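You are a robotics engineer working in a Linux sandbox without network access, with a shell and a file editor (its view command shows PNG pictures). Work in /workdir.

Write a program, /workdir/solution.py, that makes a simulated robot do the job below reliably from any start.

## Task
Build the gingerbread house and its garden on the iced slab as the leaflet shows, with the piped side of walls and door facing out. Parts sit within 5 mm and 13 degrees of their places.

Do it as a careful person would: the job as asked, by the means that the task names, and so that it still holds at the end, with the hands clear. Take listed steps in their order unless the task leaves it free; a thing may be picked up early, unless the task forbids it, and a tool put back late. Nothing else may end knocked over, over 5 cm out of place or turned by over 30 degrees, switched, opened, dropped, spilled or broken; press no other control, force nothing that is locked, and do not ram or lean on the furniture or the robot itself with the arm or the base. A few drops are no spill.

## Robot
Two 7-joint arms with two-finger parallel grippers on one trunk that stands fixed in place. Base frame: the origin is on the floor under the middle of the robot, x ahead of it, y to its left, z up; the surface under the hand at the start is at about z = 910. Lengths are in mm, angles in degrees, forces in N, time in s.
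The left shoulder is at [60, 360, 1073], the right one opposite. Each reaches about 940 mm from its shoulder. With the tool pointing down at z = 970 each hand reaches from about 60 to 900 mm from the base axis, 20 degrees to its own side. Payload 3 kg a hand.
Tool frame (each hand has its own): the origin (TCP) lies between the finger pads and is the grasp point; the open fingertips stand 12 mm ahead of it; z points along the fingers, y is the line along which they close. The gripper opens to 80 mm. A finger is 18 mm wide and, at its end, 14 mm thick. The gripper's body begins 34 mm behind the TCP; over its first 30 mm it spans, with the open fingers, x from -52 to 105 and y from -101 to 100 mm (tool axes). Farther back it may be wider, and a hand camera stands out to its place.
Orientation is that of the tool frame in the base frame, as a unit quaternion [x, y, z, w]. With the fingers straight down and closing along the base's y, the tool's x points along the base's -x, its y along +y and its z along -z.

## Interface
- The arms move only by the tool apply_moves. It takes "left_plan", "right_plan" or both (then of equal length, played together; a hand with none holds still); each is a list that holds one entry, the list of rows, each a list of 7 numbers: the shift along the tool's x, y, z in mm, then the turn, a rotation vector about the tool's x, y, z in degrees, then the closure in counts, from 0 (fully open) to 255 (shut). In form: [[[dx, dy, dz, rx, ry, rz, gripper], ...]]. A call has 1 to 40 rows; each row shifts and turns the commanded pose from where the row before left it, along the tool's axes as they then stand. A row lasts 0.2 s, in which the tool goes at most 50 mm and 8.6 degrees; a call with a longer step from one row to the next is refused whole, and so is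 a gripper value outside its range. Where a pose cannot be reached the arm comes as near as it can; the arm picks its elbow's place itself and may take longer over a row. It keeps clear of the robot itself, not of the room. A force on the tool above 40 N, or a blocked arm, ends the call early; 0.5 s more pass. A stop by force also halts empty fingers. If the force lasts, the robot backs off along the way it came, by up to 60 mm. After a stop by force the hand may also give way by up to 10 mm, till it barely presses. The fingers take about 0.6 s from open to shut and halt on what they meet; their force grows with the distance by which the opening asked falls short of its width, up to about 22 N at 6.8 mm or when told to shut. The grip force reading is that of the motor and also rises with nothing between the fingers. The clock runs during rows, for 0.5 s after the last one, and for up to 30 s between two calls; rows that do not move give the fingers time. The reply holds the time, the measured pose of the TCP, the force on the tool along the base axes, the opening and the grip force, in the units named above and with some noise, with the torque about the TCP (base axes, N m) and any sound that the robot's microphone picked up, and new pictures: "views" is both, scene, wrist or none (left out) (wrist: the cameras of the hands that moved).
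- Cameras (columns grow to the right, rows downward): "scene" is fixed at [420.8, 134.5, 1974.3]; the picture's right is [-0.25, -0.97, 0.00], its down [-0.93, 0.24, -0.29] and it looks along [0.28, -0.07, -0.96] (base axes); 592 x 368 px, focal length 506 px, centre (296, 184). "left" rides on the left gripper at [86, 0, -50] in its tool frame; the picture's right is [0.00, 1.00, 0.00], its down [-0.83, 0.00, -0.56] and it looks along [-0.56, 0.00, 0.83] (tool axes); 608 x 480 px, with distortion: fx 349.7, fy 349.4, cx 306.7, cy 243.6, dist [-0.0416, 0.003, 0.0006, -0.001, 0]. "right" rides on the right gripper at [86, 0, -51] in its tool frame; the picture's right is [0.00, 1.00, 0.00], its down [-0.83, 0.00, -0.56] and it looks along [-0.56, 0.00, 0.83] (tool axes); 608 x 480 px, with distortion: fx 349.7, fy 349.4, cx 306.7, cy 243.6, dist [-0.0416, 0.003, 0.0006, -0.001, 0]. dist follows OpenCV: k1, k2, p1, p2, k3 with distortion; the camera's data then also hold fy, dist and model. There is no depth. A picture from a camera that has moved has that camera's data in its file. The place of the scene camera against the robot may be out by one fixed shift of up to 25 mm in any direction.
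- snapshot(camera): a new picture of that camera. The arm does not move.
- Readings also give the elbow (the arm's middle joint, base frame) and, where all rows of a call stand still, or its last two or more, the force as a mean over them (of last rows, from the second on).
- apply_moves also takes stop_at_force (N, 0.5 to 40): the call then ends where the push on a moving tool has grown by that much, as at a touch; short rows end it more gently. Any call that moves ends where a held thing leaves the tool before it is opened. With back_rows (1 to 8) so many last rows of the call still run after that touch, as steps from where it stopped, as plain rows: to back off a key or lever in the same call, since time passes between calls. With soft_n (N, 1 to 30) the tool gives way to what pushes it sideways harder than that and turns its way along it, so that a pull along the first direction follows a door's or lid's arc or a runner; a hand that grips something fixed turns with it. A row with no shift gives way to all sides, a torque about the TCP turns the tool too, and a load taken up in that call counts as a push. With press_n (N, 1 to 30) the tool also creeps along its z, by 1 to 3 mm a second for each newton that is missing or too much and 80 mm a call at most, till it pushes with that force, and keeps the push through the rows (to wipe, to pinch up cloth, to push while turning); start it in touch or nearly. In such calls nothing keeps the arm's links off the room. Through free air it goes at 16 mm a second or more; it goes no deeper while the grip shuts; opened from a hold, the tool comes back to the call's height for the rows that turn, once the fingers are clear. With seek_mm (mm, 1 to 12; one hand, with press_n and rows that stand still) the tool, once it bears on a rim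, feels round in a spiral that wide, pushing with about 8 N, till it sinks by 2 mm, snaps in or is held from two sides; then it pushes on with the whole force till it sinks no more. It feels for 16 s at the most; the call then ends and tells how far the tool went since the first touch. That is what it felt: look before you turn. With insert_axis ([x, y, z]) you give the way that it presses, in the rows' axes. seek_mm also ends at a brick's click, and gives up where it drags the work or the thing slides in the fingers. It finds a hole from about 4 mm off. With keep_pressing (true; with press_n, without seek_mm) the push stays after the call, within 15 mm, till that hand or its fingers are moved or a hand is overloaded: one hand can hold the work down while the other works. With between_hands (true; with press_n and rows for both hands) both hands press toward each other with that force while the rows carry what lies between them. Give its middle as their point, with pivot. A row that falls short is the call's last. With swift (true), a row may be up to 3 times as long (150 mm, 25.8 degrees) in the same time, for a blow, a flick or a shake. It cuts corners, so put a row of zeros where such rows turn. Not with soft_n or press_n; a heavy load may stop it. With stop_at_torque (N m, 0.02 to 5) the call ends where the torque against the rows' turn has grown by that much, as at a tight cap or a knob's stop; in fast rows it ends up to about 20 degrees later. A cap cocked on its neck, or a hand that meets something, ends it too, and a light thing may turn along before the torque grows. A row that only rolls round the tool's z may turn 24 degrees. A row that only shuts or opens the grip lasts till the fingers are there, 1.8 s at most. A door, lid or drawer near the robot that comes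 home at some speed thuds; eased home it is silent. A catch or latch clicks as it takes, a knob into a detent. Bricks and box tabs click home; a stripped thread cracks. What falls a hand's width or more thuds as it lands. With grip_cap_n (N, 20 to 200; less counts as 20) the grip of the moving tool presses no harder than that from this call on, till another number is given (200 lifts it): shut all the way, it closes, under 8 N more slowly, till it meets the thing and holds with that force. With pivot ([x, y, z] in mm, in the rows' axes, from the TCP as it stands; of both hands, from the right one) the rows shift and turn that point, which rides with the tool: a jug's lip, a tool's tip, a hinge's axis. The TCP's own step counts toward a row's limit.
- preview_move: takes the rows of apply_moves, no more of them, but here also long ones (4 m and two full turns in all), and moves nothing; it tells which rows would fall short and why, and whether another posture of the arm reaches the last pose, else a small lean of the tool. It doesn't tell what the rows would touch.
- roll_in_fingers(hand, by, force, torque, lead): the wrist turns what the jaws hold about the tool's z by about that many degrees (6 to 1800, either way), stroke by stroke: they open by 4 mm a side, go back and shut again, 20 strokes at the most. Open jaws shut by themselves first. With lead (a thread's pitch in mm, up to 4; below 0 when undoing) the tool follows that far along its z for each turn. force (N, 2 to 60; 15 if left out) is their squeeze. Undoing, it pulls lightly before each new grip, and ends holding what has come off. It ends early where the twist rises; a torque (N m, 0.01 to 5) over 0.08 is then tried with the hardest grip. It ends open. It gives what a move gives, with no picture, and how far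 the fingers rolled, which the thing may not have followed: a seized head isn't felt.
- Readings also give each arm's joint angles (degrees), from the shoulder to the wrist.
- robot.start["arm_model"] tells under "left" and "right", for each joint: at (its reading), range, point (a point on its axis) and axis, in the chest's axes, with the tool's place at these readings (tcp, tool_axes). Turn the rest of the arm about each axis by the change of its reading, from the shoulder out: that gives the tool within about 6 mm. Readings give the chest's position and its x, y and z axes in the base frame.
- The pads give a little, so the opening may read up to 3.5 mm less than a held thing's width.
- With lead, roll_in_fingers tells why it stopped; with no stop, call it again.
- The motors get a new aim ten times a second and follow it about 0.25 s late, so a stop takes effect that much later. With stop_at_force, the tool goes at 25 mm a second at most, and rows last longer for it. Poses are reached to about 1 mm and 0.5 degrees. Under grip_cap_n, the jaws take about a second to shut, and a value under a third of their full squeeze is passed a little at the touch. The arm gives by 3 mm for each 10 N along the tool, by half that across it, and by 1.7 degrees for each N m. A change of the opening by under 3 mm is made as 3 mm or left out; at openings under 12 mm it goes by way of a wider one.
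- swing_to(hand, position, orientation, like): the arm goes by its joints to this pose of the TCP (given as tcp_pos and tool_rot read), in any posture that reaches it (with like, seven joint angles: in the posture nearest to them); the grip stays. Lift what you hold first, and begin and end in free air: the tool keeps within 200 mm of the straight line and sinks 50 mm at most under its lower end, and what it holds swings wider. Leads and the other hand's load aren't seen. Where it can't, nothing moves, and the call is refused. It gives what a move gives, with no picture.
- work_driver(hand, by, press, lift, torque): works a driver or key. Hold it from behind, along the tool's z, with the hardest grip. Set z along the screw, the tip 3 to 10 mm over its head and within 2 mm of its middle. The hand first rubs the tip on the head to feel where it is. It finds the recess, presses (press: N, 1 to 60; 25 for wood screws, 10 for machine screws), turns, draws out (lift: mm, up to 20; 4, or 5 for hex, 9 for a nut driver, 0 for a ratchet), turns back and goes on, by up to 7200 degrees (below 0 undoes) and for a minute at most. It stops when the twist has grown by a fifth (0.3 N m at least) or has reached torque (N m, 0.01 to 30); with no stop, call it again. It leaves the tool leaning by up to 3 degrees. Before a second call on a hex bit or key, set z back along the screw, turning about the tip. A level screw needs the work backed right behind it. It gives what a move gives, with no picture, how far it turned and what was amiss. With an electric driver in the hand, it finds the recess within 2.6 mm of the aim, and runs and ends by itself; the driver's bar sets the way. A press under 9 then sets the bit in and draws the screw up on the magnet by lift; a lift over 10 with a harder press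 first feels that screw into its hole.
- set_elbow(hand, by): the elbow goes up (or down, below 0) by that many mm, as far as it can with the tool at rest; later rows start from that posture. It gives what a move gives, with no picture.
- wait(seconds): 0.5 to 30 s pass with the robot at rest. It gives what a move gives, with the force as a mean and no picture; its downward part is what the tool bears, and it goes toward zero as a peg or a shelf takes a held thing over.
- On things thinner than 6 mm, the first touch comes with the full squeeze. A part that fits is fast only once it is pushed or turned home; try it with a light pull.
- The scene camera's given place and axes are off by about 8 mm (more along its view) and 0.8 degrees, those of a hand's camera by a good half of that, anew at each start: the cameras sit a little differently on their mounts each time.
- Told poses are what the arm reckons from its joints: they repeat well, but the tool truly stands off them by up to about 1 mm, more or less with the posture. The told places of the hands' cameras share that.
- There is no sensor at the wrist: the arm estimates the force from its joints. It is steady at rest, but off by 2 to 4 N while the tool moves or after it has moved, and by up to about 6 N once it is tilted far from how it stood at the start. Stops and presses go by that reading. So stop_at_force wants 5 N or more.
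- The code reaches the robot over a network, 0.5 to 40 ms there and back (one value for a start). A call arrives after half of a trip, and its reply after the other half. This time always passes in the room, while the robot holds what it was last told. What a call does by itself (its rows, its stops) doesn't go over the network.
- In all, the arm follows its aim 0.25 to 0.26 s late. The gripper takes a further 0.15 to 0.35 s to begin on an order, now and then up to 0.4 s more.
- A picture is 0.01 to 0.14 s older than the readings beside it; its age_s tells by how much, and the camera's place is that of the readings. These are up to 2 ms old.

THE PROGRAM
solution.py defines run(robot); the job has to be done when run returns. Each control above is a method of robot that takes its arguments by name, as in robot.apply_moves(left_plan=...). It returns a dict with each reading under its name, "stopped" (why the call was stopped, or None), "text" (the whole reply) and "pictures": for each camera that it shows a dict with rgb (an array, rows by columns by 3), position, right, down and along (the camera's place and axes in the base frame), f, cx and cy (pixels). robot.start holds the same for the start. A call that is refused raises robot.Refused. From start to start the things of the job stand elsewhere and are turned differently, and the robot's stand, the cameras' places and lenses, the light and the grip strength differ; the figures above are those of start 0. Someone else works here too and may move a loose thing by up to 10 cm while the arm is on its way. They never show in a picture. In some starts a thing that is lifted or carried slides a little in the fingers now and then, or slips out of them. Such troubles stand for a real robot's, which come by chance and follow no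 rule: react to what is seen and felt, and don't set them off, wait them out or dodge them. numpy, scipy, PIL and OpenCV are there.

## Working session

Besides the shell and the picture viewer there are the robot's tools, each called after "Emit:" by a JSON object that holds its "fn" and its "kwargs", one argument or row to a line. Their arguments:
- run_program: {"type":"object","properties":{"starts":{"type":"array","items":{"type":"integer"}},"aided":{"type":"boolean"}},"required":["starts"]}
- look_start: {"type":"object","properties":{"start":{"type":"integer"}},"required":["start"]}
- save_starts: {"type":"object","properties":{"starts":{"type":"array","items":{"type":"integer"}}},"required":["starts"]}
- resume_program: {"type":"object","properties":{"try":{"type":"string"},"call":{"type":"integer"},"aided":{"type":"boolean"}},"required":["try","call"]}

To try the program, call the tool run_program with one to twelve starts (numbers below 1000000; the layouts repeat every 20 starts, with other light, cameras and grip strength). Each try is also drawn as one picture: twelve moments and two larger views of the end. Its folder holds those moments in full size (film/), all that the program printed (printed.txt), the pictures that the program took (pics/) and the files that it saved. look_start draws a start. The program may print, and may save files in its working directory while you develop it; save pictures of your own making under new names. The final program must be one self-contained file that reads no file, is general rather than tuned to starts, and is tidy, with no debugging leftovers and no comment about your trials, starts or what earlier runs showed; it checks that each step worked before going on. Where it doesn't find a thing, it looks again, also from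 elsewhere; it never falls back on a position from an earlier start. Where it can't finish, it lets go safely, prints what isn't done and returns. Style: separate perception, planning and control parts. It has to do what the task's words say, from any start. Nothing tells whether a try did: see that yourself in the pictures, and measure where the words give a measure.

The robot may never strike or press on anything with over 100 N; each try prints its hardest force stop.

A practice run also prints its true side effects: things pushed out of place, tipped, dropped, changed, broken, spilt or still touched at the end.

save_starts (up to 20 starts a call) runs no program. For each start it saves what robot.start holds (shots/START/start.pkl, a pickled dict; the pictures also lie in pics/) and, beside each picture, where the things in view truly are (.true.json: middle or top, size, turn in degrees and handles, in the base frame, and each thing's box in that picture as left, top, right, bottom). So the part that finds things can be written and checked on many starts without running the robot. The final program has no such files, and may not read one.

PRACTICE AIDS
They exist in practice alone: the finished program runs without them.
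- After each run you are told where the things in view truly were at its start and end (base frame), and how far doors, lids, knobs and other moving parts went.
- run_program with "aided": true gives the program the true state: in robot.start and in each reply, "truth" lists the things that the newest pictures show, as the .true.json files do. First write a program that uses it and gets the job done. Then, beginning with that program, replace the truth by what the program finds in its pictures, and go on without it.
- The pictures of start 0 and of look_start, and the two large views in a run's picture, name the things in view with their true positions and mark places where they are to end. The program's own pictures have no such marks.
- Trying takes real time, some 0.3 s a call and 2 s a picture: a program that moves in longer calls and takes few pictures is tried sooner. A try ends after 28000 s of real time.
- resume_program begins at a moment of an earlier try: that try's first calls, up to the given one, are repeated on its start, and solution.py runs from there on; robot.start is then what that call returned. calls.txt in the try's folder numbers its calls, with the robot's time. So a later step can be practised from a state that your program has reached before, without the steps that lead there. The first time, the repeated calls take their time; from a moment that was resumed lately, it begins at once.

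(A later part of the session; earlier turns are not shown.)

```bash
cd /workdir && sed -n 1,420p src/g_job.py
```

```text
# --------------------------------------------------------------------------------------------
# Control: taking, carrying and setting in parts, and sliding the slab and the rack
# --------------------------------------------------------------------------------------------


def persist(what, attempts, step, *arguments):
    """Does a step, again after each setback. Returns whether it worked in the end."""
    for _ in range(attempts):
        try:
            step(*arguments)
            return True
        except Setback as setback:
            print(f"Setback ({what}): {setback}.")
    return False


class Carry:
    """One part on its way as a plan's holds have it: in one hand, or passed on to the other."""

    def __init__(self, finder, part, plan):
        self.finder, self.rig, self.world, self.part = finder, finder.rig, finder.world, part
        self.source, *self.handover, self.target = plan
        self.arm, self.grip = self.source.arm, self.source.grip

    @property
    def in_hand(self):
        """The part's pose in the tool frame. A gumdrop's slight tilt is left out, as it drops onto its foot anyway."""
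        planned, local = inverse(self.grip.pose), self.part.local
        slight = self.part.kind in GUMDROP_KINDS.values() and angle_between(planned[:3, 2], local[:3, 2]) < 12
        return placed_at(local[:3, 3], planned) if slight else local

    def measure(self, doubt=0.4):
        return self.finder.measure(self.part, self.grip, self.arm, self.rig.other(self.arm), doubt)

    def find_in_hand(self):
        if not self.measure(3.0):
            raise Setback("it is not seen in the fingers")

    def still_held(self):
        """Whether the part is still in the fingers; if it has slipped out, it is taken to lie below them."""
        part = self.part
        if part.carrier is self.arm.hand and not self.arm.holds(self.grip.width):
            part.put_on(None)
            part.pose = shift(z=TABLE + 25 - part.middle[2]) @ part.pose
        return part.carrier is self.arm.hand

    def close_on(self, hold):
        """Comes in along the fingers to a hold and closes them on the part."""
        part, arm = self.part, hold.arm
        arm.set_opening(hold.gap)
        arm.follow([hold.tool @ shift(z=-35)], 12)
        if arm.feel_way(hold.tool, 5) > 3:
            arm.back_off()
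            raise Setback("the fingers met something on their way to it")
        if not arm.grasp(hold.grip.width, part.kind.squeeze):
            self.let_go(hold)
            raise Setback("the fingers find no hold on it")
        self.arm, self.grip = arm, hold.grip
        part.carrier, part.local = arm.hand, inverse(hold.grip.pose)

    def pick(self, shots):
        """Takes the part, which the pictures show, and lifts it clear."""
        part, arm, hold = self.part, self.arm, self.source
        on_part = inverse(part.pose) @ hold.part
        self.rig.make_way(arm, hold.tool)
        self.finder.confirm(part, shots, self.rig.look_from(arm, hold.tool @ shift(z=-STANDOFF)))
        hold.part = part.pose @ on_part
        self.close_on(hold)
        arm.follow([shift(z=HOVER) @ hold.tool], 5)
        if not arm.holds(hold.grip.width):
            arm.feel_way(hold.tool, 4)
            self.let_go(hold)
            raise Setback("it does not stay in the fingers")
        if self.handover:
            self.pass_on(*self.handover)

    def pass_on(self, give, take):
        """Hands the part over to the other hand; both arms then draw apart."""
        rig, part = self.rig, self.part
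        rig.withdraw(take.arm)
        rig.travel(give.arm, give.tool)
        rig.travel(take.arm, take.tool @ shift(z=-2 * STANDOFF))
        take.arm.set_opening(take.gap)
        self.find_in_hand()
        take.arm.follow([part.pose @ take.grip.pose @ shift(z=-STANDOFF)], 12)
        self.measure()
        take.part = part.pose
        self.close_on(take)
        self.let_go(give)
        give.arm.back_off()
        rig.withdraw(give.arm)
        rig.withdraw(take.arm)

    def let_go(self, hold):
        """Opens the fingers, at first only so far that the part can come to rest between them, and draws them back."""
        for gap in (min(hold.grip.width + 5, hold.gap), hold.gap):
            hold.arm.set_opening(gap)
        if self.part.carrier is hold.arm.hand:
            self.part.put_on(None)
        hold.arm.back_off()

    def set_down(self, hold):
        """Lowers the part to a pose, or till it meets something, and lets go."""
        tool = hold.part @ inverse(self.in_hand)
        self.rig.travel(self.arm, shift(z=HOVER) @ tool)
        self.arm.feel_way(tool, 4)
        self.let_go(hold)

    def put_back(self):
        """Sets the part down where it came from, or on a free spot if it has changed hands."""
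        if self.still_held():
            self.arm.rise(30)
            spots = (parking_for(self.world, self.part, rest) for rest in self.part.kind.rests[::-1])
            holds = filter(None, (spot.best_hold(self.arm, self.grip, 100) for spot in spots))
            self.set_down(self.source if self.arm is self.source.arm else next(holds, self.target))


class Insertion(Carry):
    """A carry to a part's seat, guided by the holder's camera and the other hand's."""

    def __init__(self, finder, part, plan):
        super().__init__(finder, part, plan)
        self.watcher = self.rig.other(self.target.arm)
        self.goal = inverse(self.world.slab.pose) @ self.target.part

    def tool_for(self, offset):
        """The tool's pose that holds the part at an offset from its goal on the slab."""
        return self.world.slab.pose @ shift(*offset) @ self.goal @ inverse(self.in_hand)

    def watching_pose(self, hover):
        """Where the other camera best sees the part go in, clear of the holder's way to a point over the seat."""
        rig, part = self.rig, self.part
        tools = [self.tool_for(stage) for stage in part.stages]
        sights = [(Thing(part.name, part.shape, part.colours, tool @ part.local),
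                   [*self.world.scene(part), Thing("hand", self.arm.hand.shape, pose=tool)],
                   (tool @ CAMERA_IN_TOOL)[:3, 3]) for tool in tools]
        path = np.concatenate([rig.path_to(self.arm, self.tool_for(hover))[::-3], tools])
        views = rig.viewpoints(self.watcher, sights[-1][0].middle, (230, 280, 340), path)
        return views.best_for(sights, self.watcher.pose)

    def approach(self):
        """Posts the other camera, checks the slab with it, and takes the part over its seat."""
        rig, hover = self.rig, self.part.stages[0] + HOVER * UP
        for _ in range(3):
            try:
                post = self.watching_pose(hover)
            except Setback:
                rig.withdraw(self.arm)
                post = self.watching_pose(hover)
            if self.finder.follow(self.world.slab, [rig.look_from(self.watcher, post)]) < 10:
                rig.travel(self.arm, self.tool_for(hover))
                rig.travel(self.watcher, post)
                return
        raise Setback("the slab does not stay in one place")

    def line_up(self, offset):
        """Brings the part exactly to an offset from its goal, as both cameras see it."""
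        around = Surroundings(self.world, self.part, self.part.pose[None])
        for tolerance in (2.5, 5, 8, 12):
            if around.room(self.tool_for((0, 0, 0)), self.target.gap) < -1:
                raise Setback("it has slid so far in the fingers that the hand has no room")
            tool = self.tool_for(offset)
            self.arm.settle(tool, self.part.local[:3, 3])
            self.measure()
            if stride(tool, self.tool_for(offset)) < tolerance:
                self.arm.settle(self.tool_for(offset), self.part.local[:3, 3])
                return
        raise Setback("it does not hold still in the fingers")

    def lower(self):
        """Takes the part over its seat and down into it, till it bears lightly on it."""
        part, arm = self.part, self.arm
        if not self.still_held():
            return
        self.approach()
        self.find_in_hand()
        for stage, onward in itertools.pairwise([*part.stages, -UP]):
            self.line_up(stage)
            if arm.feel_way(self.tool_for(onward)) > 4:
                break
        self.measure()
        distance, angle = misfit(part, self.world.slab.pose @ self.goal)
        if distance > 3 or np.radians(angle) * part.shape.radius > 6:
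            arm.follow([shift(z=HOVER) @ arm.pose], 5)
            raise Setback(f"it stopped {distance:.0f} mm and {angle:.0f} degrees from its place")

    def set_in(self):
        part = self.part
        lowered = persist(f"lowering the {part.name}", 2, self.lower)
        if not self.still_held():
            raise Setback("it slipped out of the fingers")
        if not lowered:
            raise Setback("it does not go in as it is held")
        self.let_go(self.target)
        part.pose = self.world.slab.pose @ part.seat
        if not self.finder.in_place(part, [self.rig.shot(self.watcher), self.rig.look_from(self.arm, self.arm.pose)]):
            raise Setback("it is not seen in its place after it was let go")


class Slider:
    """Slides the slab or the rack over the table with the left hand, and keeps count of how far.

    The fingertips bear on a handle point of the tray. Work on it has to be within a reach of the shoulder.
    """

    def __init__(self, finder, tray, handle, reach):
        self.finder, self.rig, self.world, self.tray = finder, finder.rig, finder.world, tray
        self.handle, self.reach = handle, reach
        self.arm, self.moved = self.rig.left, np.zeros(3)

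    def relocate(self, move):
        """Finds the tray again after it was meant to slide by a move."""
        tray, before = self.tray, self.tray.middle
        tray.pose = shift(*move) @ tray.pose
        self.finder.refind(tray, self.arm)
        self.moved += tray.middle - before

    def draw_near(self, pose):
        """Draws the tray till work at a pose on it is near enough. Returns whether that was needed."""
        tray, arm = self.tray, self.arm
        for attempt in range(4):
            others = [thing for thing in self.world.scene(tray) if thing.carrier is not tray]
            move = plan_draw(tray, arm.shoulder, (pose[0, 3], 0, 0), self.reach, others)
            tool = tray.pose @ shift(*self.handle) @ DOWN @ shift(z=-FINGERTIP)
            if np.linalg.norm(move) < 15 or Surroundings(self.world, tray, tray.pose[None]).room(tool, 80) < 2:
                return attempt > 0
            self.rig.make_way(arm, shift(*move) @ tool)
            if self.finder.follow(tray, [self.rig.look_from(arm, shift(z=HOVER) @ tool)]) < 8:
                self.rig.travel(arm, shift(z=HOVER) @ tool)
                arm.press(shift(z=-4) @ tool)
                arm.play(paced([arm.pose, shift(*move + 6 * unit(move)) @ arm.pose], 6))
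                arm.rise(30)
                self.relocate(move)
        return True

    def push_back(self):
        """Pushes the slab by its front edge to near where it stood."""
        slab, arm = self.tray, self.arm
        for _ in range(3):
            ahead = slab.pose[:3, 0]
            move = -(self.moved @ ahead + 8) * ahead
            if np.linalg.norm(self.moved) < 35 or move @ ahead < 8:
                return
            tool = slab.pose @ shift(-166.5, 0, -7) @ turn(y=160) @ shift(9, 0, -FINGERTIP)
            self.rig.look_from(arm, shift(*-15 * ahead) @ tool)
            arm.feel_way(shift(*3 * ahead) @ tool, 2)
            arm.play(paced([arm.pose, shift(*move) @ tool], 4), stop_at_force=25)
            arm.play(paced([arm.pose, shift(*-20 * ahead) @ arm.pose], 6))
            self.relocate(move)
        raise Setback("it does not slide")


# --------------------------------------------------------------------------------------------
# The job
# --------------------------------------------------------------------------------------------


class Builder:
    """Carries out the leaflet's steps in their order, and tries again where one does not work."""

    def __init__(self, robot):
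        self.world = world = World()
        self.rig = Rig(robot, world)
        self.finder = Finder(self.rig)
        self.slab = Slider(self.finder, world.slab, (-128, 0, 0), 765)
        self.rack = Slider(self.finder, world.rack, (-215, -135, 8), 780)
        self.mishap = False

    def steps(self):
        """The slab goes back to its place before the fences and sticks are set, as these tip easily."""
        parts = self.world.parts
        loose = [part for part in parts if part.home is None]
        settings = [(f"set in the {part.name}", self.add, part) for part in parts]
        return [("look round", self.finder.survey),
                *[(f"find the {part.name}", self.finder.locate, part) for part in loose],
                *[(f"ready the {part.name}", self.ready, part) for part in loose],
                *settings[:-4], ("push the slab back", self.slab.push_back), *settings[-4:],
                ("check all parts", self.review, parts)]

    def build(self):
        steps = self.steps()
        while steps and persist(steps[0][0], 6, *steps[0][1:]):
            steps.pop(0)
        clearing_up = [("push the slab back", self.slab.push_back),
                       *[(f"take the {arm.side} hand away", self.rig.withdraw, arm) for arm in self.rig.arms]]
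        steps += [step for step in clearing_up if not persist(step[0], 3, *step[1:])]
        print("Not done: " + "; ".join(step[0] for step in steps) + "." if steps else "The house and its garden stand.")

    @contextlib.contextmanager
    def holding(self, carry, shots):
        """Picks a part up, and puts it back if it is still in the hand afterwards."""
        try:
            carry.pick(shots)
            yield
        finally:
            persist(f"put the {carry.part.name} back", 3, carry.put_back)

    def plan(self, part, target):
        """The holds that take a part to a target: with one hand if that is possible, else with both."""
        source, spot = source_of(self.world, part), apply(self.world.slab.pose, (-200, 0, 100))
        arms, grips = self.rig.arms, part.kind.grips + spare_grips(part)
        return (plan_transfer(arms, part.kind.grips, source, target, 12) or plan_transfer(arms, grips, source, target)
                or plan_handover(arms, grips, source, target, spot, self.rig.heights(22)))

    def rearrange(self, part, shots, beside_slab=False):
        """Makes a part easier to take: sets it down on a free spot, or else drags it into the open."""
        rests = [rest for rest in part.kind.rests if resting_height(part.shape, rest) < 15]
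        plan = next(filter(None, (self.plan(part, parking_for(self.world, part, rest, beside_slab)) for rest in rests)), None)
        if plan:
            carry = Carry(self.finder, part, plan)
            with self.holding(carry, shots):
                carry.set_down(carry.target)
        else:
            self.drag(part, shots)

    def drag(self, part, shots):
        """Drags a part under the shut fingertips, which bear only very lightly on a soft one."""
        plan = plan_drag(self.rig.arms, self.world, part)
        if not plan:
            raise Setback("no hand can take it as it lies")
        arm, tool, move = plan
        self.rig.make_way(arm, shift(*move) @ tool)
        self.finder.confirm(part, shots, self.rig.look_from(arm, shift(z=STANDOFF) @ tool))
        arm.set_opening(0)
        arm.follow([shift(z=10) @ tool], 10)
        arm.feel_way(shift(z=-1.2 if part.kind.squeeze else -3) @ tool)
        part.put_on(None)
        part.pose = shift(*move) @ part.pose
        arm.play(paced([arm.pose, shift(*move) @ arm.pose], 6), stop_at_force=15)
        arm.rise(30)

    def ready(self, part):
        """Sees to it that a loose part is out of the slab's way and, if it is a gumdrop, on its foot."""
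        for _ in range(3):
            upright = part.known and (part.kind is WAFERS or part.pose[2, 2] > 0.9)
            if upright and not in_slabs_way(self.world, apply(part.pose, part.shape.corners)):
                return
            self.rearrange(part, self.finder.locate(part), beside_slab=True)
            self.finder.locate(part)
        raise Setback("it does not come to rest as wanted")

    def add(self, part):
        """Sets in the next part. After a mishap with it, those that stood already are checked first."""
        earlier = self.world.parts[:self.world.parts.index(part)]
        if self.mishap and earlier:
            self.finder.locate(part)
            self.review(earlier)
        self.mishap = True
        self.install(part)
        self.mishap = False

    def install(self, part):
        """Brings a part to its seat from wherever it is, in several goes if it lies awkwardly."""
        slab = self.world.slab
        for _ in range(3):
            shots = self.finder.locate(part)
            if seated(part, slab):
                part.put_on(slab)
                return
            drawn = [self.slab.draw_near(part.seat), part.carrier is self.world.rack and self.rack.draw_near(part.local)]
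            if any(drawn):
                shots = self.finder.locate(part)
            plan = self.plan(part, seat_of(self.world, part))
            if plan:
                insertion = Insertion(self.finder, part, plan)
                with self.holding(insertion, shots):
                    insertion.set_in()
                return
            self.rearrange(part, shots)
        raise Setback("no hand can take it to its place")

    def review(self, parts):
        """Looks at the work from all round, and sets in again those of some parts that are out of place."""
        slab = self.world.slab
        shots = [self.rig.look_at(arm, slab.middle + 20 * UP, 280, *side)
                 for arm in self.rig.arms for side in ((-50, 50), (0, 45), (50, 50))]
        self.finder.follow(slab, shots)
        for part in [part for part in parts if not (part.known and self.finder.in_place(part, shots))]:
            self.install(part)


def run(robot):
    Builder(robot).build()
```

```bash
cd /workdir && cat src/a_geometry.py src/b_kit.py
```

```text
"""Builds the gingerbread house and its garden on the iced slab, in the leaflet's order.

Both hand cameras are first calibrated on the slab's pattern of slots. The slab is drawn within
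easy reach of both arms, every part is found, carried over its place, measured there by both
cameras, set in and checked, and at the end the slab is pushed back to where it stood.

Lengths are in mm, angles in degrees, and a pose is a 4 x 4 matrix in the base frame.
"""
import contextlib
import functools
import itertools
from dataclasses import dataclass

import cv2
import numpy as np
from scipy.spatial import ConvexHull, KDTree
from scipy.spatial.transform import Rotation

# --------------------------------------------------------------------------------------------
# Geometry
# --------------------------------------------------------------------------------------------

UP = np.array([0.0, 0.0, 1.0])
inverse = np.linalg.inv


def shift(x=0.0, y=0.0, z=0.0):
    pose = np.eye(4)
    pose[:3, 3] = x, y, z
    return pose


def twist(step):
    """The pose for a shift followed by a rotation vector, given as six numbers."""
    pose = shift(*step[:3])
    pose[:3, :3] = cv2.Rodrigues(np.radians(step[3:]))[0]
    return pose


def untwist(pose):
    return np.r_[pose[:3, 3], Rotation.from_matrix(pose[:3, :3]).as_rotvec(degrees=True)]


def turn(x=0.0, y=0.0, z=0.0):
    return twist([0.0, 0.0, 0.0, x, y, z])


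def apply(pose, points):
    """Points moved by a pose, or by each pose of a stack."""
    origin = pose[:3, 3] if pose.ndim == 2 else pose[:, None, :3, 3]
    return np.asarray(points, float) @ np.swapaxes(pose[..., :3, :3], -1, -2) + origin


def placed_at(point, pose):
    """The orientation of a pose at another point."""
    moved = pose.copy()
    moved[:3, 3] = point
    return moved


def about(point, pose):
    """A turn carried out about a point."""
    return shift(*point) @ pose @ shift(*-np.asarray(point))


def dot(a, b):
    return (a * b).sum(-1, keepdims=True)


def unit(vector):
    return vector / np.maximum(np.linalg.norm(vector, axis=-1, keepdims=True), 1e-9)


def angle_between(a, b):
    return np.degrees(np.arccos(np.clip(dot(unit(a), unit(b))[..., 0], -1, 1)))


def heading(vector):
    return np.degrees(np.arctan2(vector[1], vector[0]))


def aligning(a, b):
    """The least turn that takes the direction a to b."""
    return turn(*(unit(np.cross(a, b)) * angle_between(a, b)))


def spread_turns(count):
    """Orientations spread evenly over all that there are."""
    steps = np.arange(count) + 0.5
    radii = np.sqrt([steps / count, 1 - steps / count])
    angles = 2 * np.pi * steps / [[np.sqrt(2)], [1.533751168755]]
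    poses = np.tile(np.eye(4), (count, 1, 1))
    poses[:, :3, :3] = Rotation.from_quat(np.c_[(radii * np.sin(angles)).T, (radii * np.cos(angles)).T]).as_matrix()
    return poses


ANY_TURNS = spread_turns(1500)


def box(x, y, z):
    return np.array(list(itertools.product(x, y, z)), float)


def plate(outline, thickness=7.0):
    """A convex outline in (y, z), thickened along x."""
    return np.array([(x, y, z) for x in (-thickness / 2, thickness / 2) for y, z in outline], float)


def lathe(profile, sides=16):
    """A convex profile in (radius, z), turned about z."""
    angles = np.arange(sides) * 2 * np.pi / sides
    return np.array([(r * np.cos(a), r * np.sin(a), z) for r, z in profile for a in angles])


def mirrored(pieces):
    """Coloured pieces together with their mirror images in y."""
    return pieces + [(colour, corners * [1, -1, 1]) for colour, corners in pieces]


class Shape:
    """A rigid shape made of convex pieces, each given as (colour, corner points).

    Its edges may be rounded by a bevel. Piping and stripes only count for its looks.
    """

    def __init__(self, pieces, bevel=0.0):
        self.pieces, self.bevel = pieces, bevel
        self.colours = np.array([colour for colour, _ in pieces])
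        self.hulls = [ConvexHull(corners) for _, corners in pieces]
        planes = [np.unique(hull.equations.round(5), axis=0) for hull in self.hulls]
        self.planes = np.array([np.resize(p, (max(map(len, planes)), 4)) for p in planes])
        self.solid = ~np.isin(self.colours, ("piping", "stripe"))
        self.piece_middles = np.array([corners.mean(0) for _, corners in pieces])
        self.piece_radii = np.array([np.linalg.norm(c - c.mean(0), axis=1).max() for _, c in pieces])
        self.corners = np.vstack([corners for _, corners in itertools.compress(pieces, self.solid)])
        self.middle = (self.corners.min(0) + self.corners.max(0)) / 2
        self.radius = np.linalg.norm(self.corners - self.middle, axis=1).max()

    def distance(self, points):
        """A lower bound of each point's distance from the shape, negative inside it."""
        planes = self.planes[self.solid]
        heights = points @ planes[..., :3].reshape(-1, 3).T + planes[..., 3].ravel()
        return heights.reshape(len(points), *planes.shape[:2]).max(2).min(1)

    def edges(self):
        """Points along the exposed edges, their directions, both faces' normals and their colours."""
        rows = []
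        for colour, hull in zip(self.colours, self.hulls):
            for face, others in enumerate(hull.neighbors):
                for corner, other in enumerate(others):
                    normals = hull.equations[[face, other], :3]
                    if other < face or normals[0] @ normals[1] > 0.9999:
                        continue
                    a, b = hull.points[np.delete(hull.simplices[face], corner)]
                    count = round(np.linalg.norm(b - a) / 2.5)
                    rows += [(a + (b - a) * (k + 0.5) / count, unit(b - a), normals, colour) for k in range(count)]
        columns = [np.array(column) for column in zip(*rows)]
        exposed = self.distance(columns[0]) > -0.01
        return [column[exposed] for column in columns]

    def cloud(self):
        """Points that cover the surface, for clearance checks."""
        spacing = 3.0 if self.radius < 100 else 7.0
        points = []
        for hull in itertools.compress(self.hulls, self.solid):
            for a, b, c in hull.points[hull.simplices]:
                count = int(max(np.linalg.norm([b - a, c - a, c - b], axis=1)) / spacing) + 1
                u, v = np.triu_indices(count + 1)
                points.append(a + (u[:, None] * (b - a) + (count - v)[:, None] * (c - a)) / count)
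        points = np.vstack(points)
        points = points[np.unique(np.round(points / spacing), axis=0, return_index=True)[1]]
        return np.vstack([self.corners, points[self.distance(points) > -0.5]])

    def hit(self, origin, rays):
        """Where unit rays from one origin first enter the shape: distance and piece."""
        towards = self.piece_middles - origin
        along = rays @ towards.T
        ray, piece = np.nonzero((towards ** 2).sum(1) - along ** 2 < self.piece_radii ** 2)
        planes = self.planes[piece]
        slope = np.einsum("nmk,nk->nm", planes[..., :3], rays[ray]) + 1e-12
        cross = -(planes[..., :3] @ origin + planes[..., 3]) / slope
        enter = np.where(slope < 0, cross, -np.inf).max(1)
        met = (enter > 25) & (enter < np.where(slope > 0, cross, np.inf).min(1))
        depth = np.full(along.shape, np.inf)
        depth[ray[met], piece[met]] = enter[met]
        return depth.min(1), depth.argmin(1)


class Thing:
    """A shape at its believed pose, known by some of its colours. It moves with its carrier."""

    def __init__(self, name, shape, colours=(), pose=None):
        self.name, self.shape, self.colours = name, shape, colours
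        self.carrier, self.local = None, pose

    @property
    def pose(self):
        return self.local if self.carrier is None else self.carrier.pose @ self.local

    @pose.setter
    def pose(self, pose):
        self.local = pose if self.carrier is None else inverse(self.carrier.pose) @ pose

    @property
    def middle(self):
        return apply(self.pose, self.shape.middle)

    @property
    def known(self):
        return self.local is not None

    def put_on(self, carrier):
        pose = self.pose
        self.carrier = carrier
        self.pose = pose

    def forget(self):
        self.carrier = self.local = None


# --------------------------------------------------------------------------------------------
# The kit. A flat part's frame lies in the middle of its foot, with the piped face towards -x.
# The slab's frame lies on the icing, in the middle of the house.
# --------------------------------------------------------------------------------------------

TABLE = 910.0
SLAB_HEIGHT = 18.0
SLOT_DEPTH = 8.0
FINGERTIP = 12.0
FACING, ACROSS, UPRIGHT = np.eye(3)


def slot(x, y, size_x, size_y):
    return "dark", box((x - size_x / 2, x + size_x / 2), (y - size_y / 2, y + size_y / 2), (-1, 0))


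def spot(x, y, radius):
    return "dark", lathe([(radius, -1), (radius, 0)], 16 if radius > 8 else 12) + [x, y, 0]


def square(half_width, heights):
    return box((-half_width, half_width), (-half_width, half_width), heights)


def window(y, z):
    return "piping", box((-4.1, -3), y, z)


def bead(colour, start, end, width=2.2):
    """A line piped on the face between two points in (y, z)."""
    aside = unit(np.subtract(end, start))[::-1] * [width / 2, -width / 2]
    return colour, plate([start - aside, start + aside, end + aside, end - aside], 1.0) - [3.6, 0, 0]


def on_both_faces(pieces):
    return pieces + [(colour, corners * [-1, 1, 1]) for colour, corners in pieces]


def arch(radius, steps):
    return [(radius * np.cos(a), 34 + radius * np.sin(a)) for a in np.linspace(0, np.pi, steps + 1)]


def tree(colour, top, joint):
    """A tree biscuit: two halves with a slit between them, joined between two heights."""
    tiers = [[(15.9, 0), (15.9, 10.8)], [(15.9, 10.8), (29.3, 12.2), (29.1, 13.7), (17.1, 34.3)],
             [(17.1, 34.3), (23.3, 35), (22.9, 36.5), (12.1, 55)], [(12.1, 55), (16.3, 55.7), (16.1, 57.2), top]]
    halves = [(colour, plate(tier + [(4.25, tier[0][1]), (4.25, tier[-1][1])])) for tier in tiers]
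    dashes = [bead("stripe", *ends) for ends in (((7, 20.3), (23, 17.3)), ((7, 41.3), (18.3, 38.7)), ((6.8, 61.3), (12, 58.7)))]
    return Shape(mirrored(halves + on_both_faces(dashes)) + [(colour, box((-3.5, 3.5), (-4.3, 4.3), joint))], 0.8)


def scallops(cusps, bulge):
    """A row of piped scallops along the top of a roof panel."""
    line = [(cusps + rise, x + along) for x in range(-52, 52, 13) for along, rise in ((0, 0), (4.2, bulge), (8.8, bulge))]
    beads = [bead("piping", *ends, 1.8) for ends in itertools.pairwise([*line, (cusps, 52)])]
    return [(colour, apply(shift(z=2.7) @ turn(y=90), corners)) for colour, corners in beads]


def banded(colour, radius, length, band_colour, bands, width):
    """A rod along z with coloured bands round it."""
    rings = [(band_colour, lathe([(radius + 0.1, z - width / 2), (radius + 0.1, z + width / 2)], 12)) for z in bands]
    return Shape([(colour, lathe([(radius, 0), (radius, length)], 12))] + rings)


SLAB = Shape(
    [("white", box((-164.5, 79.5), (-130, 130), (-SLAB_HEIGHT, -0.02))),
     *[("black", box(x, y, (-SLAB_HEIGHT, -2))) for x, y in (
         ((-166.5, -164), (-132, 132)), ((79, 81.5), (-132, 132)), ((-164, 79), (-132, -129)), ((-164, 79), (129, 132)))],
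     slot(42, 0, 8.5, 105.5), slot(-42, 0, 8.5, 105.5), slot(-53.5, 0, 8.5, 33.5), slot(10, -86, 23.5, 23.5),
     slot(-80, 94, 8.5, 33.5), slot(-80, 94, 33.5, 8.5)]
    + mirrored([slot(0, 46, 84, 8.5), slot(-149, 74, 8.5, 61.5), spot(-149, 26, 5.75)])
    + [spot(-97, y, 11.9) for y in (-40, -75, -110)]
    + [spot(-67 - 15 * k, 4 if k % 2 else -4, 5.95) for k in range(7)])
GABLE = Shape(mirrored([
    ("brown", plate([(0, 0), (52, 0), (52, 58.3), (7.2, 93), (0, 85.6)])),
    ("brown", plate([(52, 46.3), (63, 56.7), (59, 65.4), (57.6, 65.7), (52, 58.3)])),
    window((25.4, 43), (23.4, 45))]), 0.9)
STAR = box((-4,), range(-6, 7, 2), range(60, 73, 2))
SIDE_WALL = Shape([("brown", box((-3.5, 3.5), (-37.3, 37.3), (0, 56)))]
                  + mirrored([window((7.3, 27), (21.3, 43))]), 0.9)
DOOR = Shape([("cocoa", plate([(16, 0), (-16, 0)] + arch(16, 8)))]
             + [bead("piping", *ends) for ends in itertools.pairwise([(12.2, 9), *arch(12.2, 6), (-12.2, 9)])], 0.9)
FENCE = Shape([("brown", box((-3.5, 3.5), (-30, 30), (0, 30)))]
              + [("brown", plate([(y - 6, 30), (y + 6, 30), (y, 38)])) for y in range(-24, 25, 12)]
              + on_both_faces([bead("piping", (y, 10.5), (y, 32)) for y in range(-24, 25, 12)]
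                              + [bead("piping", (-27, 20), (27, 20))]), 0.5)
GREEN_TREE = tree("green", (8.3, 69), (0, 36.5))
WHITE_TREE = tree("white", (4.3, 78), (37.5, 78))
CHIMNEY = Shape([("brown", square(11, (0, 102))), ("white", square(11.2, (102, 111)))]
                + [("piping", square(11.5, (z - 0.6, z + 0.6))) for z in range(20, 93, 12)], 1.2)
ROOF = Shape([("brown", box((-55, 55), (-25, 25), (0, 6))), ("pink", lathe([(9, 5), (9, 22), (7, 24)]))]
             + mirrored(scallops(5.2, 3.8) + scallops(17.2, 3.8)), 0.8)
STICK = banded("white", 5, 62, "stripe", np.arange(6) * 10 + 6, 5)
WAFER = banded("wood", 6.5, 112, "chocolate", np.arange(9) * 12 + 8, 3.6)
GUMDROPS = {colour: Shape([(colour, lathe([(10, 0), (11, 1), (10.4, 15), (7.2, 22)]))])
            for colour in ("red", "green", "yellow")}

RACK = Shape([("wood", box((-256, 30), (-192, 73), (-12, 0))), ("wood", box((-252, 26), (-188, 69), (0, 8)))])
BOARD = Shape([("wood", box((-113, 177), (-44, 225), (-12, 0))), ("wood", box((-15, 15), (110, 203), (0, 14))),
               ("wood", box((48, 168), (-7, 7), (0, 4.5)))]
              + mirrored([("wood", box((x - 4, x + 4), (7, 12.5), (0, 14))) for x in (72, 144)]))
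BACKDROP = Shape([("white", np.vstack([box((110, 500), (-290, 290), (-SLAB_HEIGHT,)),
                                       box((270, 500), (-290, 290), (230,))]))])


@functools.lru_cache(maxsize=None)
def hand_shape(gap):
    """The gripper, its camera and the wrist in the tool frame, at a given opening."""
    y = gap / 2
    fingers = mirrored([
        ("hand", box((-9, 9), (y, y + 14), (-6, 12))),
        ("hand", np.vstack([box((-9, 9), (y, y + 14), (-6,)), box((-10.5, 10.5), (y + 8, y + 26), (-24, -36))]))])
    camera = [(x, y, z) for x, z in ((70, -70), (82, -87), (107, -70), (95, -52)) for y in (-19, 19)]
    return Shape(fingers + [("hand", corners) for corners in (
        np.vstack([box((-18, 18), (-98, 98), (-34,)), box((-23, 23), (-102, 102), (-45, -110))]),
        box((-52, -20), (-19, 19), (-46, -88)),
        np.array(camera, float),
        np.vstack([box((20,), (-7, 7), (-92, -104)), box((80,), (-7, 7), (-70, -82))]),
        lathe([(48, -100), (48, -260)], 8))])


@dataclass(frozen=True, eq=False)
class Grip:
    """A way to hold a part: the tool's pose in the part's frame."""
    pose: np.ndarray
    width: float
    cost: float


@dataclass(frozen=True, eq=False)
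class Kind:
    """What is known of a sort of part: its looks, its symmetries, how it is held and how it may lie.

    Its grips are made for setting it in. Its spans are the places where it can be pinched at all,
    each given as closing line, width and middle. The fingers shut fully on a hard biscuit, but
    squeeze what they would crush only by so many millimetres.
    """
    shape: Shape
    colours: tuple
    symmetries: np.ndarray
    grips: list
    spans: list
    rests: list
    squeeze: float = 0.0

    @property
    def round(self):
        return len(self.symmetries) > 12


def pinches(closing, width, points, tilts, backs=(0,), cost=0.0, towards=-UP):
    """Grips at points, coming from a direction tilted about the closing line, the TCP a little back."""
    grips = []
    for (rank, point), tilt, back, flip in itertools.product(enumerate(points), tilts, backs, (1, -1)):
        y, z = flip * np.asarray(closing, float), apply(turn(*np.multiply(closing, tilt)), towards)
        pose = shift(*(point - back * z))
        pose[:3, :3] = np.c_[np.cross(y, z), y, z]
        grips.append(Grip(pose, width, cost + 0.3 * rank + (tilt / 35) ** 2 + back / 5))
    return grips


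def spins(count):
    return np.array([turn(z=360 * k / count) for k in range(count)])


def rod_symmetries(length):
    return np.concatenate([spins(24), spins(24) @ about((0, 0, length / 2), turn(y=180))])


def by_faces(points):
    return pinches(FACING, 7, points, range(-45, 46, 15))


def by_edges(width, points):
    return pinches(ACROSS, width, points, (-15, 15, *range(-60, 61, 10)), cost=1.0)


def across(width, heights):
    return [(ACROSS, width, (0, 0, z)) for z in heights]


def upright(height, places):
    return [(UPRIGHT, height, (0, y, height / 2)) for y in places]


def faces(places, heights):
    return [(FACING, 7, point) for point in box((0,), places, heights)]


FLAT_RESTS = [turn(), turn(y=90), turn(y=-90)]
TREE_SPANS = across(58.5, [13]) + across(46.5, [36]) + across(32, [0.5]) + faces((-11, 11), (10, 28, 46)) + faces([0], [62])
GABLES = Kind(GABLE, ("brown", "piping"), spins(1), by_faces([(0, 0, 72), (0, 0, 78), (0, -20, 66), (0, 20, 66)]),
              upright(66, (-50, 50)) + faces((-42, -20, 0, 20, 42), (10, 32, 54)) + faces((-15, 15), [72]), FLAT_RESTS)
SIDE_WALLS = Kind(SIDE_WALL, ("brown", "piping"), spins(1), by_faces([(0, 0, 43), (0, 0, 48), (0, -14, 46), (0, 14, 46)]),
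                  across(74.6, (10, 28, 46)) + upright(56, (-30, -15, 0, 15, 30)) + faces((-27, 0, 27), (10, 28, 46)), FLAT_RESTS)
DOORS = Kind(DOOR, ("cocoa", "piping"), spins(1), by_edges(32, [(x, 0, z) for x in (-2, -4, -6, -7.5) for z in (27, 31)]),
             across(32, (4, 14, 24)) + upright(50, [0]) + faces((-7, 7), (8, 24, 38)), FLAT_RESTS)
FENCES = Kind(FENCE, ("brown", "piping"), spins(2), by_faces([(0, 0, 27)]) + by_edges(60, [(0, 0, 24), (0, 0, 28)]),
              across(60, (4, 22)) + upright(38, (-18, 6, 18)) + faces((-21, 0, 21), (9, 24)), FLAT_RESTS[:2])
GREEN_TREES = Kind(GREEN_TREE, ("green", "stripe"), spins(2), by_faces([(0, 0, 54), (0, 0, 60)]),
                   TREE_SPANS + upright(69, [0]), FLAT_RESTS[:2])
WHITE_TREES = Kind(WHITE_TREE, ("white", "stripe"), spins(2), by_faces([(0, 16, 54), (0, 16, 59), (0, 0, 68)]),
                   TREE_SPANS, FLAT_RESTS[:2])
CHIMNEYS = Kind(CHIMNEY, ("brown", "piping"), spins(4), pinches(ACROSS, 22, [(0, 0, 92), (0, 0, 100)], range(0, 61, 15)),
                across(22, (4, 15, 40, 65, 90, 106)), [turn(), turn(y=90)])
ROOFS = Kind(ROOF, ("brown", "piping", "pink"), spins(2),
             [grip for spin in spins(12)[:6] for grip in
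              pinches(spin[:3, 1], 18, [(0, 0, 17)], (0, -15, 15, -28, 28, -38, 38, -48, 48), backs=(4, 7, 9.5))],
             [(ACROSS, 50, (x, 0, 3)) for x in (-46, -25, 25, 46)]
             + [(UPRIGHT, 6, point) for point in box((-45, -25, 25, 45), (-14, 14), [3])], [turn(), turn(y=180)])
STICKS = Kind(STICK, ("stripe",), rod_symmetries(62), pinches(ACROSS, 10, [(0, 0, 49), (0, 0, 55)], range(0, 61, 15)),
              across(10, (3, 12, 31, 50, 59)), [turn(), turn(y=90)], 1.8)
WAFERS = Kind(WAFER, ("chocolate", "wood"), rod_symmetries(112),
              pinches(ACROSS, 13, [(0, 0, z) for z in (56, 44, 68, 32, 80)], range(0, 46, 15), backs=(7.5, 9), towards=FACING),
              across(13, (32, 44, 56, 68, 80)), [turn(y=90)], 0.7)
GUMDROP_KINDS = {colour: Kind(shape, (colour,), spins(24),
                              pinches(ACROSS, 21, [(0, 0, 10), (0, 0, 13)], range(0, 81, 10), backs=(7, 9))
                              + pinches(ACROSS, 21, [(0, 0, 10)], (0, 20, 40, 60), (7, 9), towards=UP),
                              across(21, [11]) + upright(22, [0]), [turn(), turn(y=90), turn(y=180)], 2.0)
                 for colour, shape in GUMDROPS.items()}


class Part(Thing):
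    """A part of the kit: where the kit holds it, where it belongs on the slab and how it gets there.

    On its way in it is lined up at each of the stages, given as offsets from its seat.
    """

    def __init__(self, name, kind, tray, home, seat, stages=((0, 0, SLOT_DEPTH + 3),)):
        super().__init__(name, kind.shape, kind.colours)
        self.kind, self.tray, self.home = kind, tray, home
        self.seat, self.stages = shift(z=-SLOT_DEPTH) @ seat, np.array(stages, float)


class World:
    """Everything on the table, with the parts in the order of the leaflet's steps."""

    def __init__(self):
        self.slab = Thing("slab", SLAB, ("dark",))
        self.backdrop = Thing("leaflet", BACKDROP)
        self.rack = rack = Thing("rack", RACK, ("wood",))
        self.board = board = Thing("board", BOARD, ("wood",))
        between_gables, over_tree = ((0, 0, 70), (0, 0, 11)), ((0, 0, 73), (0, 0, 11))
        self.parts = [
            Part("plain gable", GABLES, rack, shift(), shift(42) @ turn(z=180)),
            Part("star gable", GABLES, rack, shift(-45), shift(-42)),
            Part("left side wall", SIDE_WALLS, rack, shift(-90), shift(0, 46) @ turn(z=-90), between_gables),
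            Part("right side wall", SIDE_WALLS, rack, shift(-135), shift(0, -46) @ turn(z=90), between_gables),
            Part("chimney", CHIMNEYS, board, shift(), shift(10, -86)),
            Part("door", DOORS, rack, shift(-150, -135), shift(-53.5), ((-45, 0, 25), (0, 0, 11))),
            Part("right roof panel", ROOFS, board, shift(108, 90, 10), shift(0, -32.2, 73.6) @ turn(x=37.6), ((0, 0, 14),)),
            Part("left roof panel", ROOFS, board, shift(108, 175, 10), shift(0, 32.2, 73.6) @ turn(x=-37.6), ((0, 0, 14),)),
            Part("wafer roll", WAFERS, board, None, shift(-56, 0, 94.8) @ turn(y=90), ((0, 0, 14),)),
            Part("green tree", GREEN_TREES, rack, shift(0, -135), shift(-80, 94)),
            Part("white tree", WHITE_TREES, rack, shift(-75, -135), shift(-80, 94) @ turn(z=90), over_tree),
            *[Part(f"{colour} gumdrop", GUMDROP_KINDS[colour], board, None, shift(-97, y))
              for colour, y in (("red", -40), ("green", -75), ("yellow", -110))],
            Part("right fence", FENCES, rack, shift(-225), shift(-149, -74)),
            Part("left fence", FENCES, rack, shift(-180), shift(-149, 74)),
            Part("left stick", STICKS, board, shift(0, 180), shift(-149, 26)),
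            Part("right stick", STICKS, board, shift(0, 130), shift(-149, -26))]

    def scene(self, *left_out):
        things = [self.slab, self.rack, self.board, *self.parts]
        return [thing for thing in things if thing.known and thing not in left_out]

    def load(self, carrier):
        return [part for part in self.parts if part.carrier is carrier]
```

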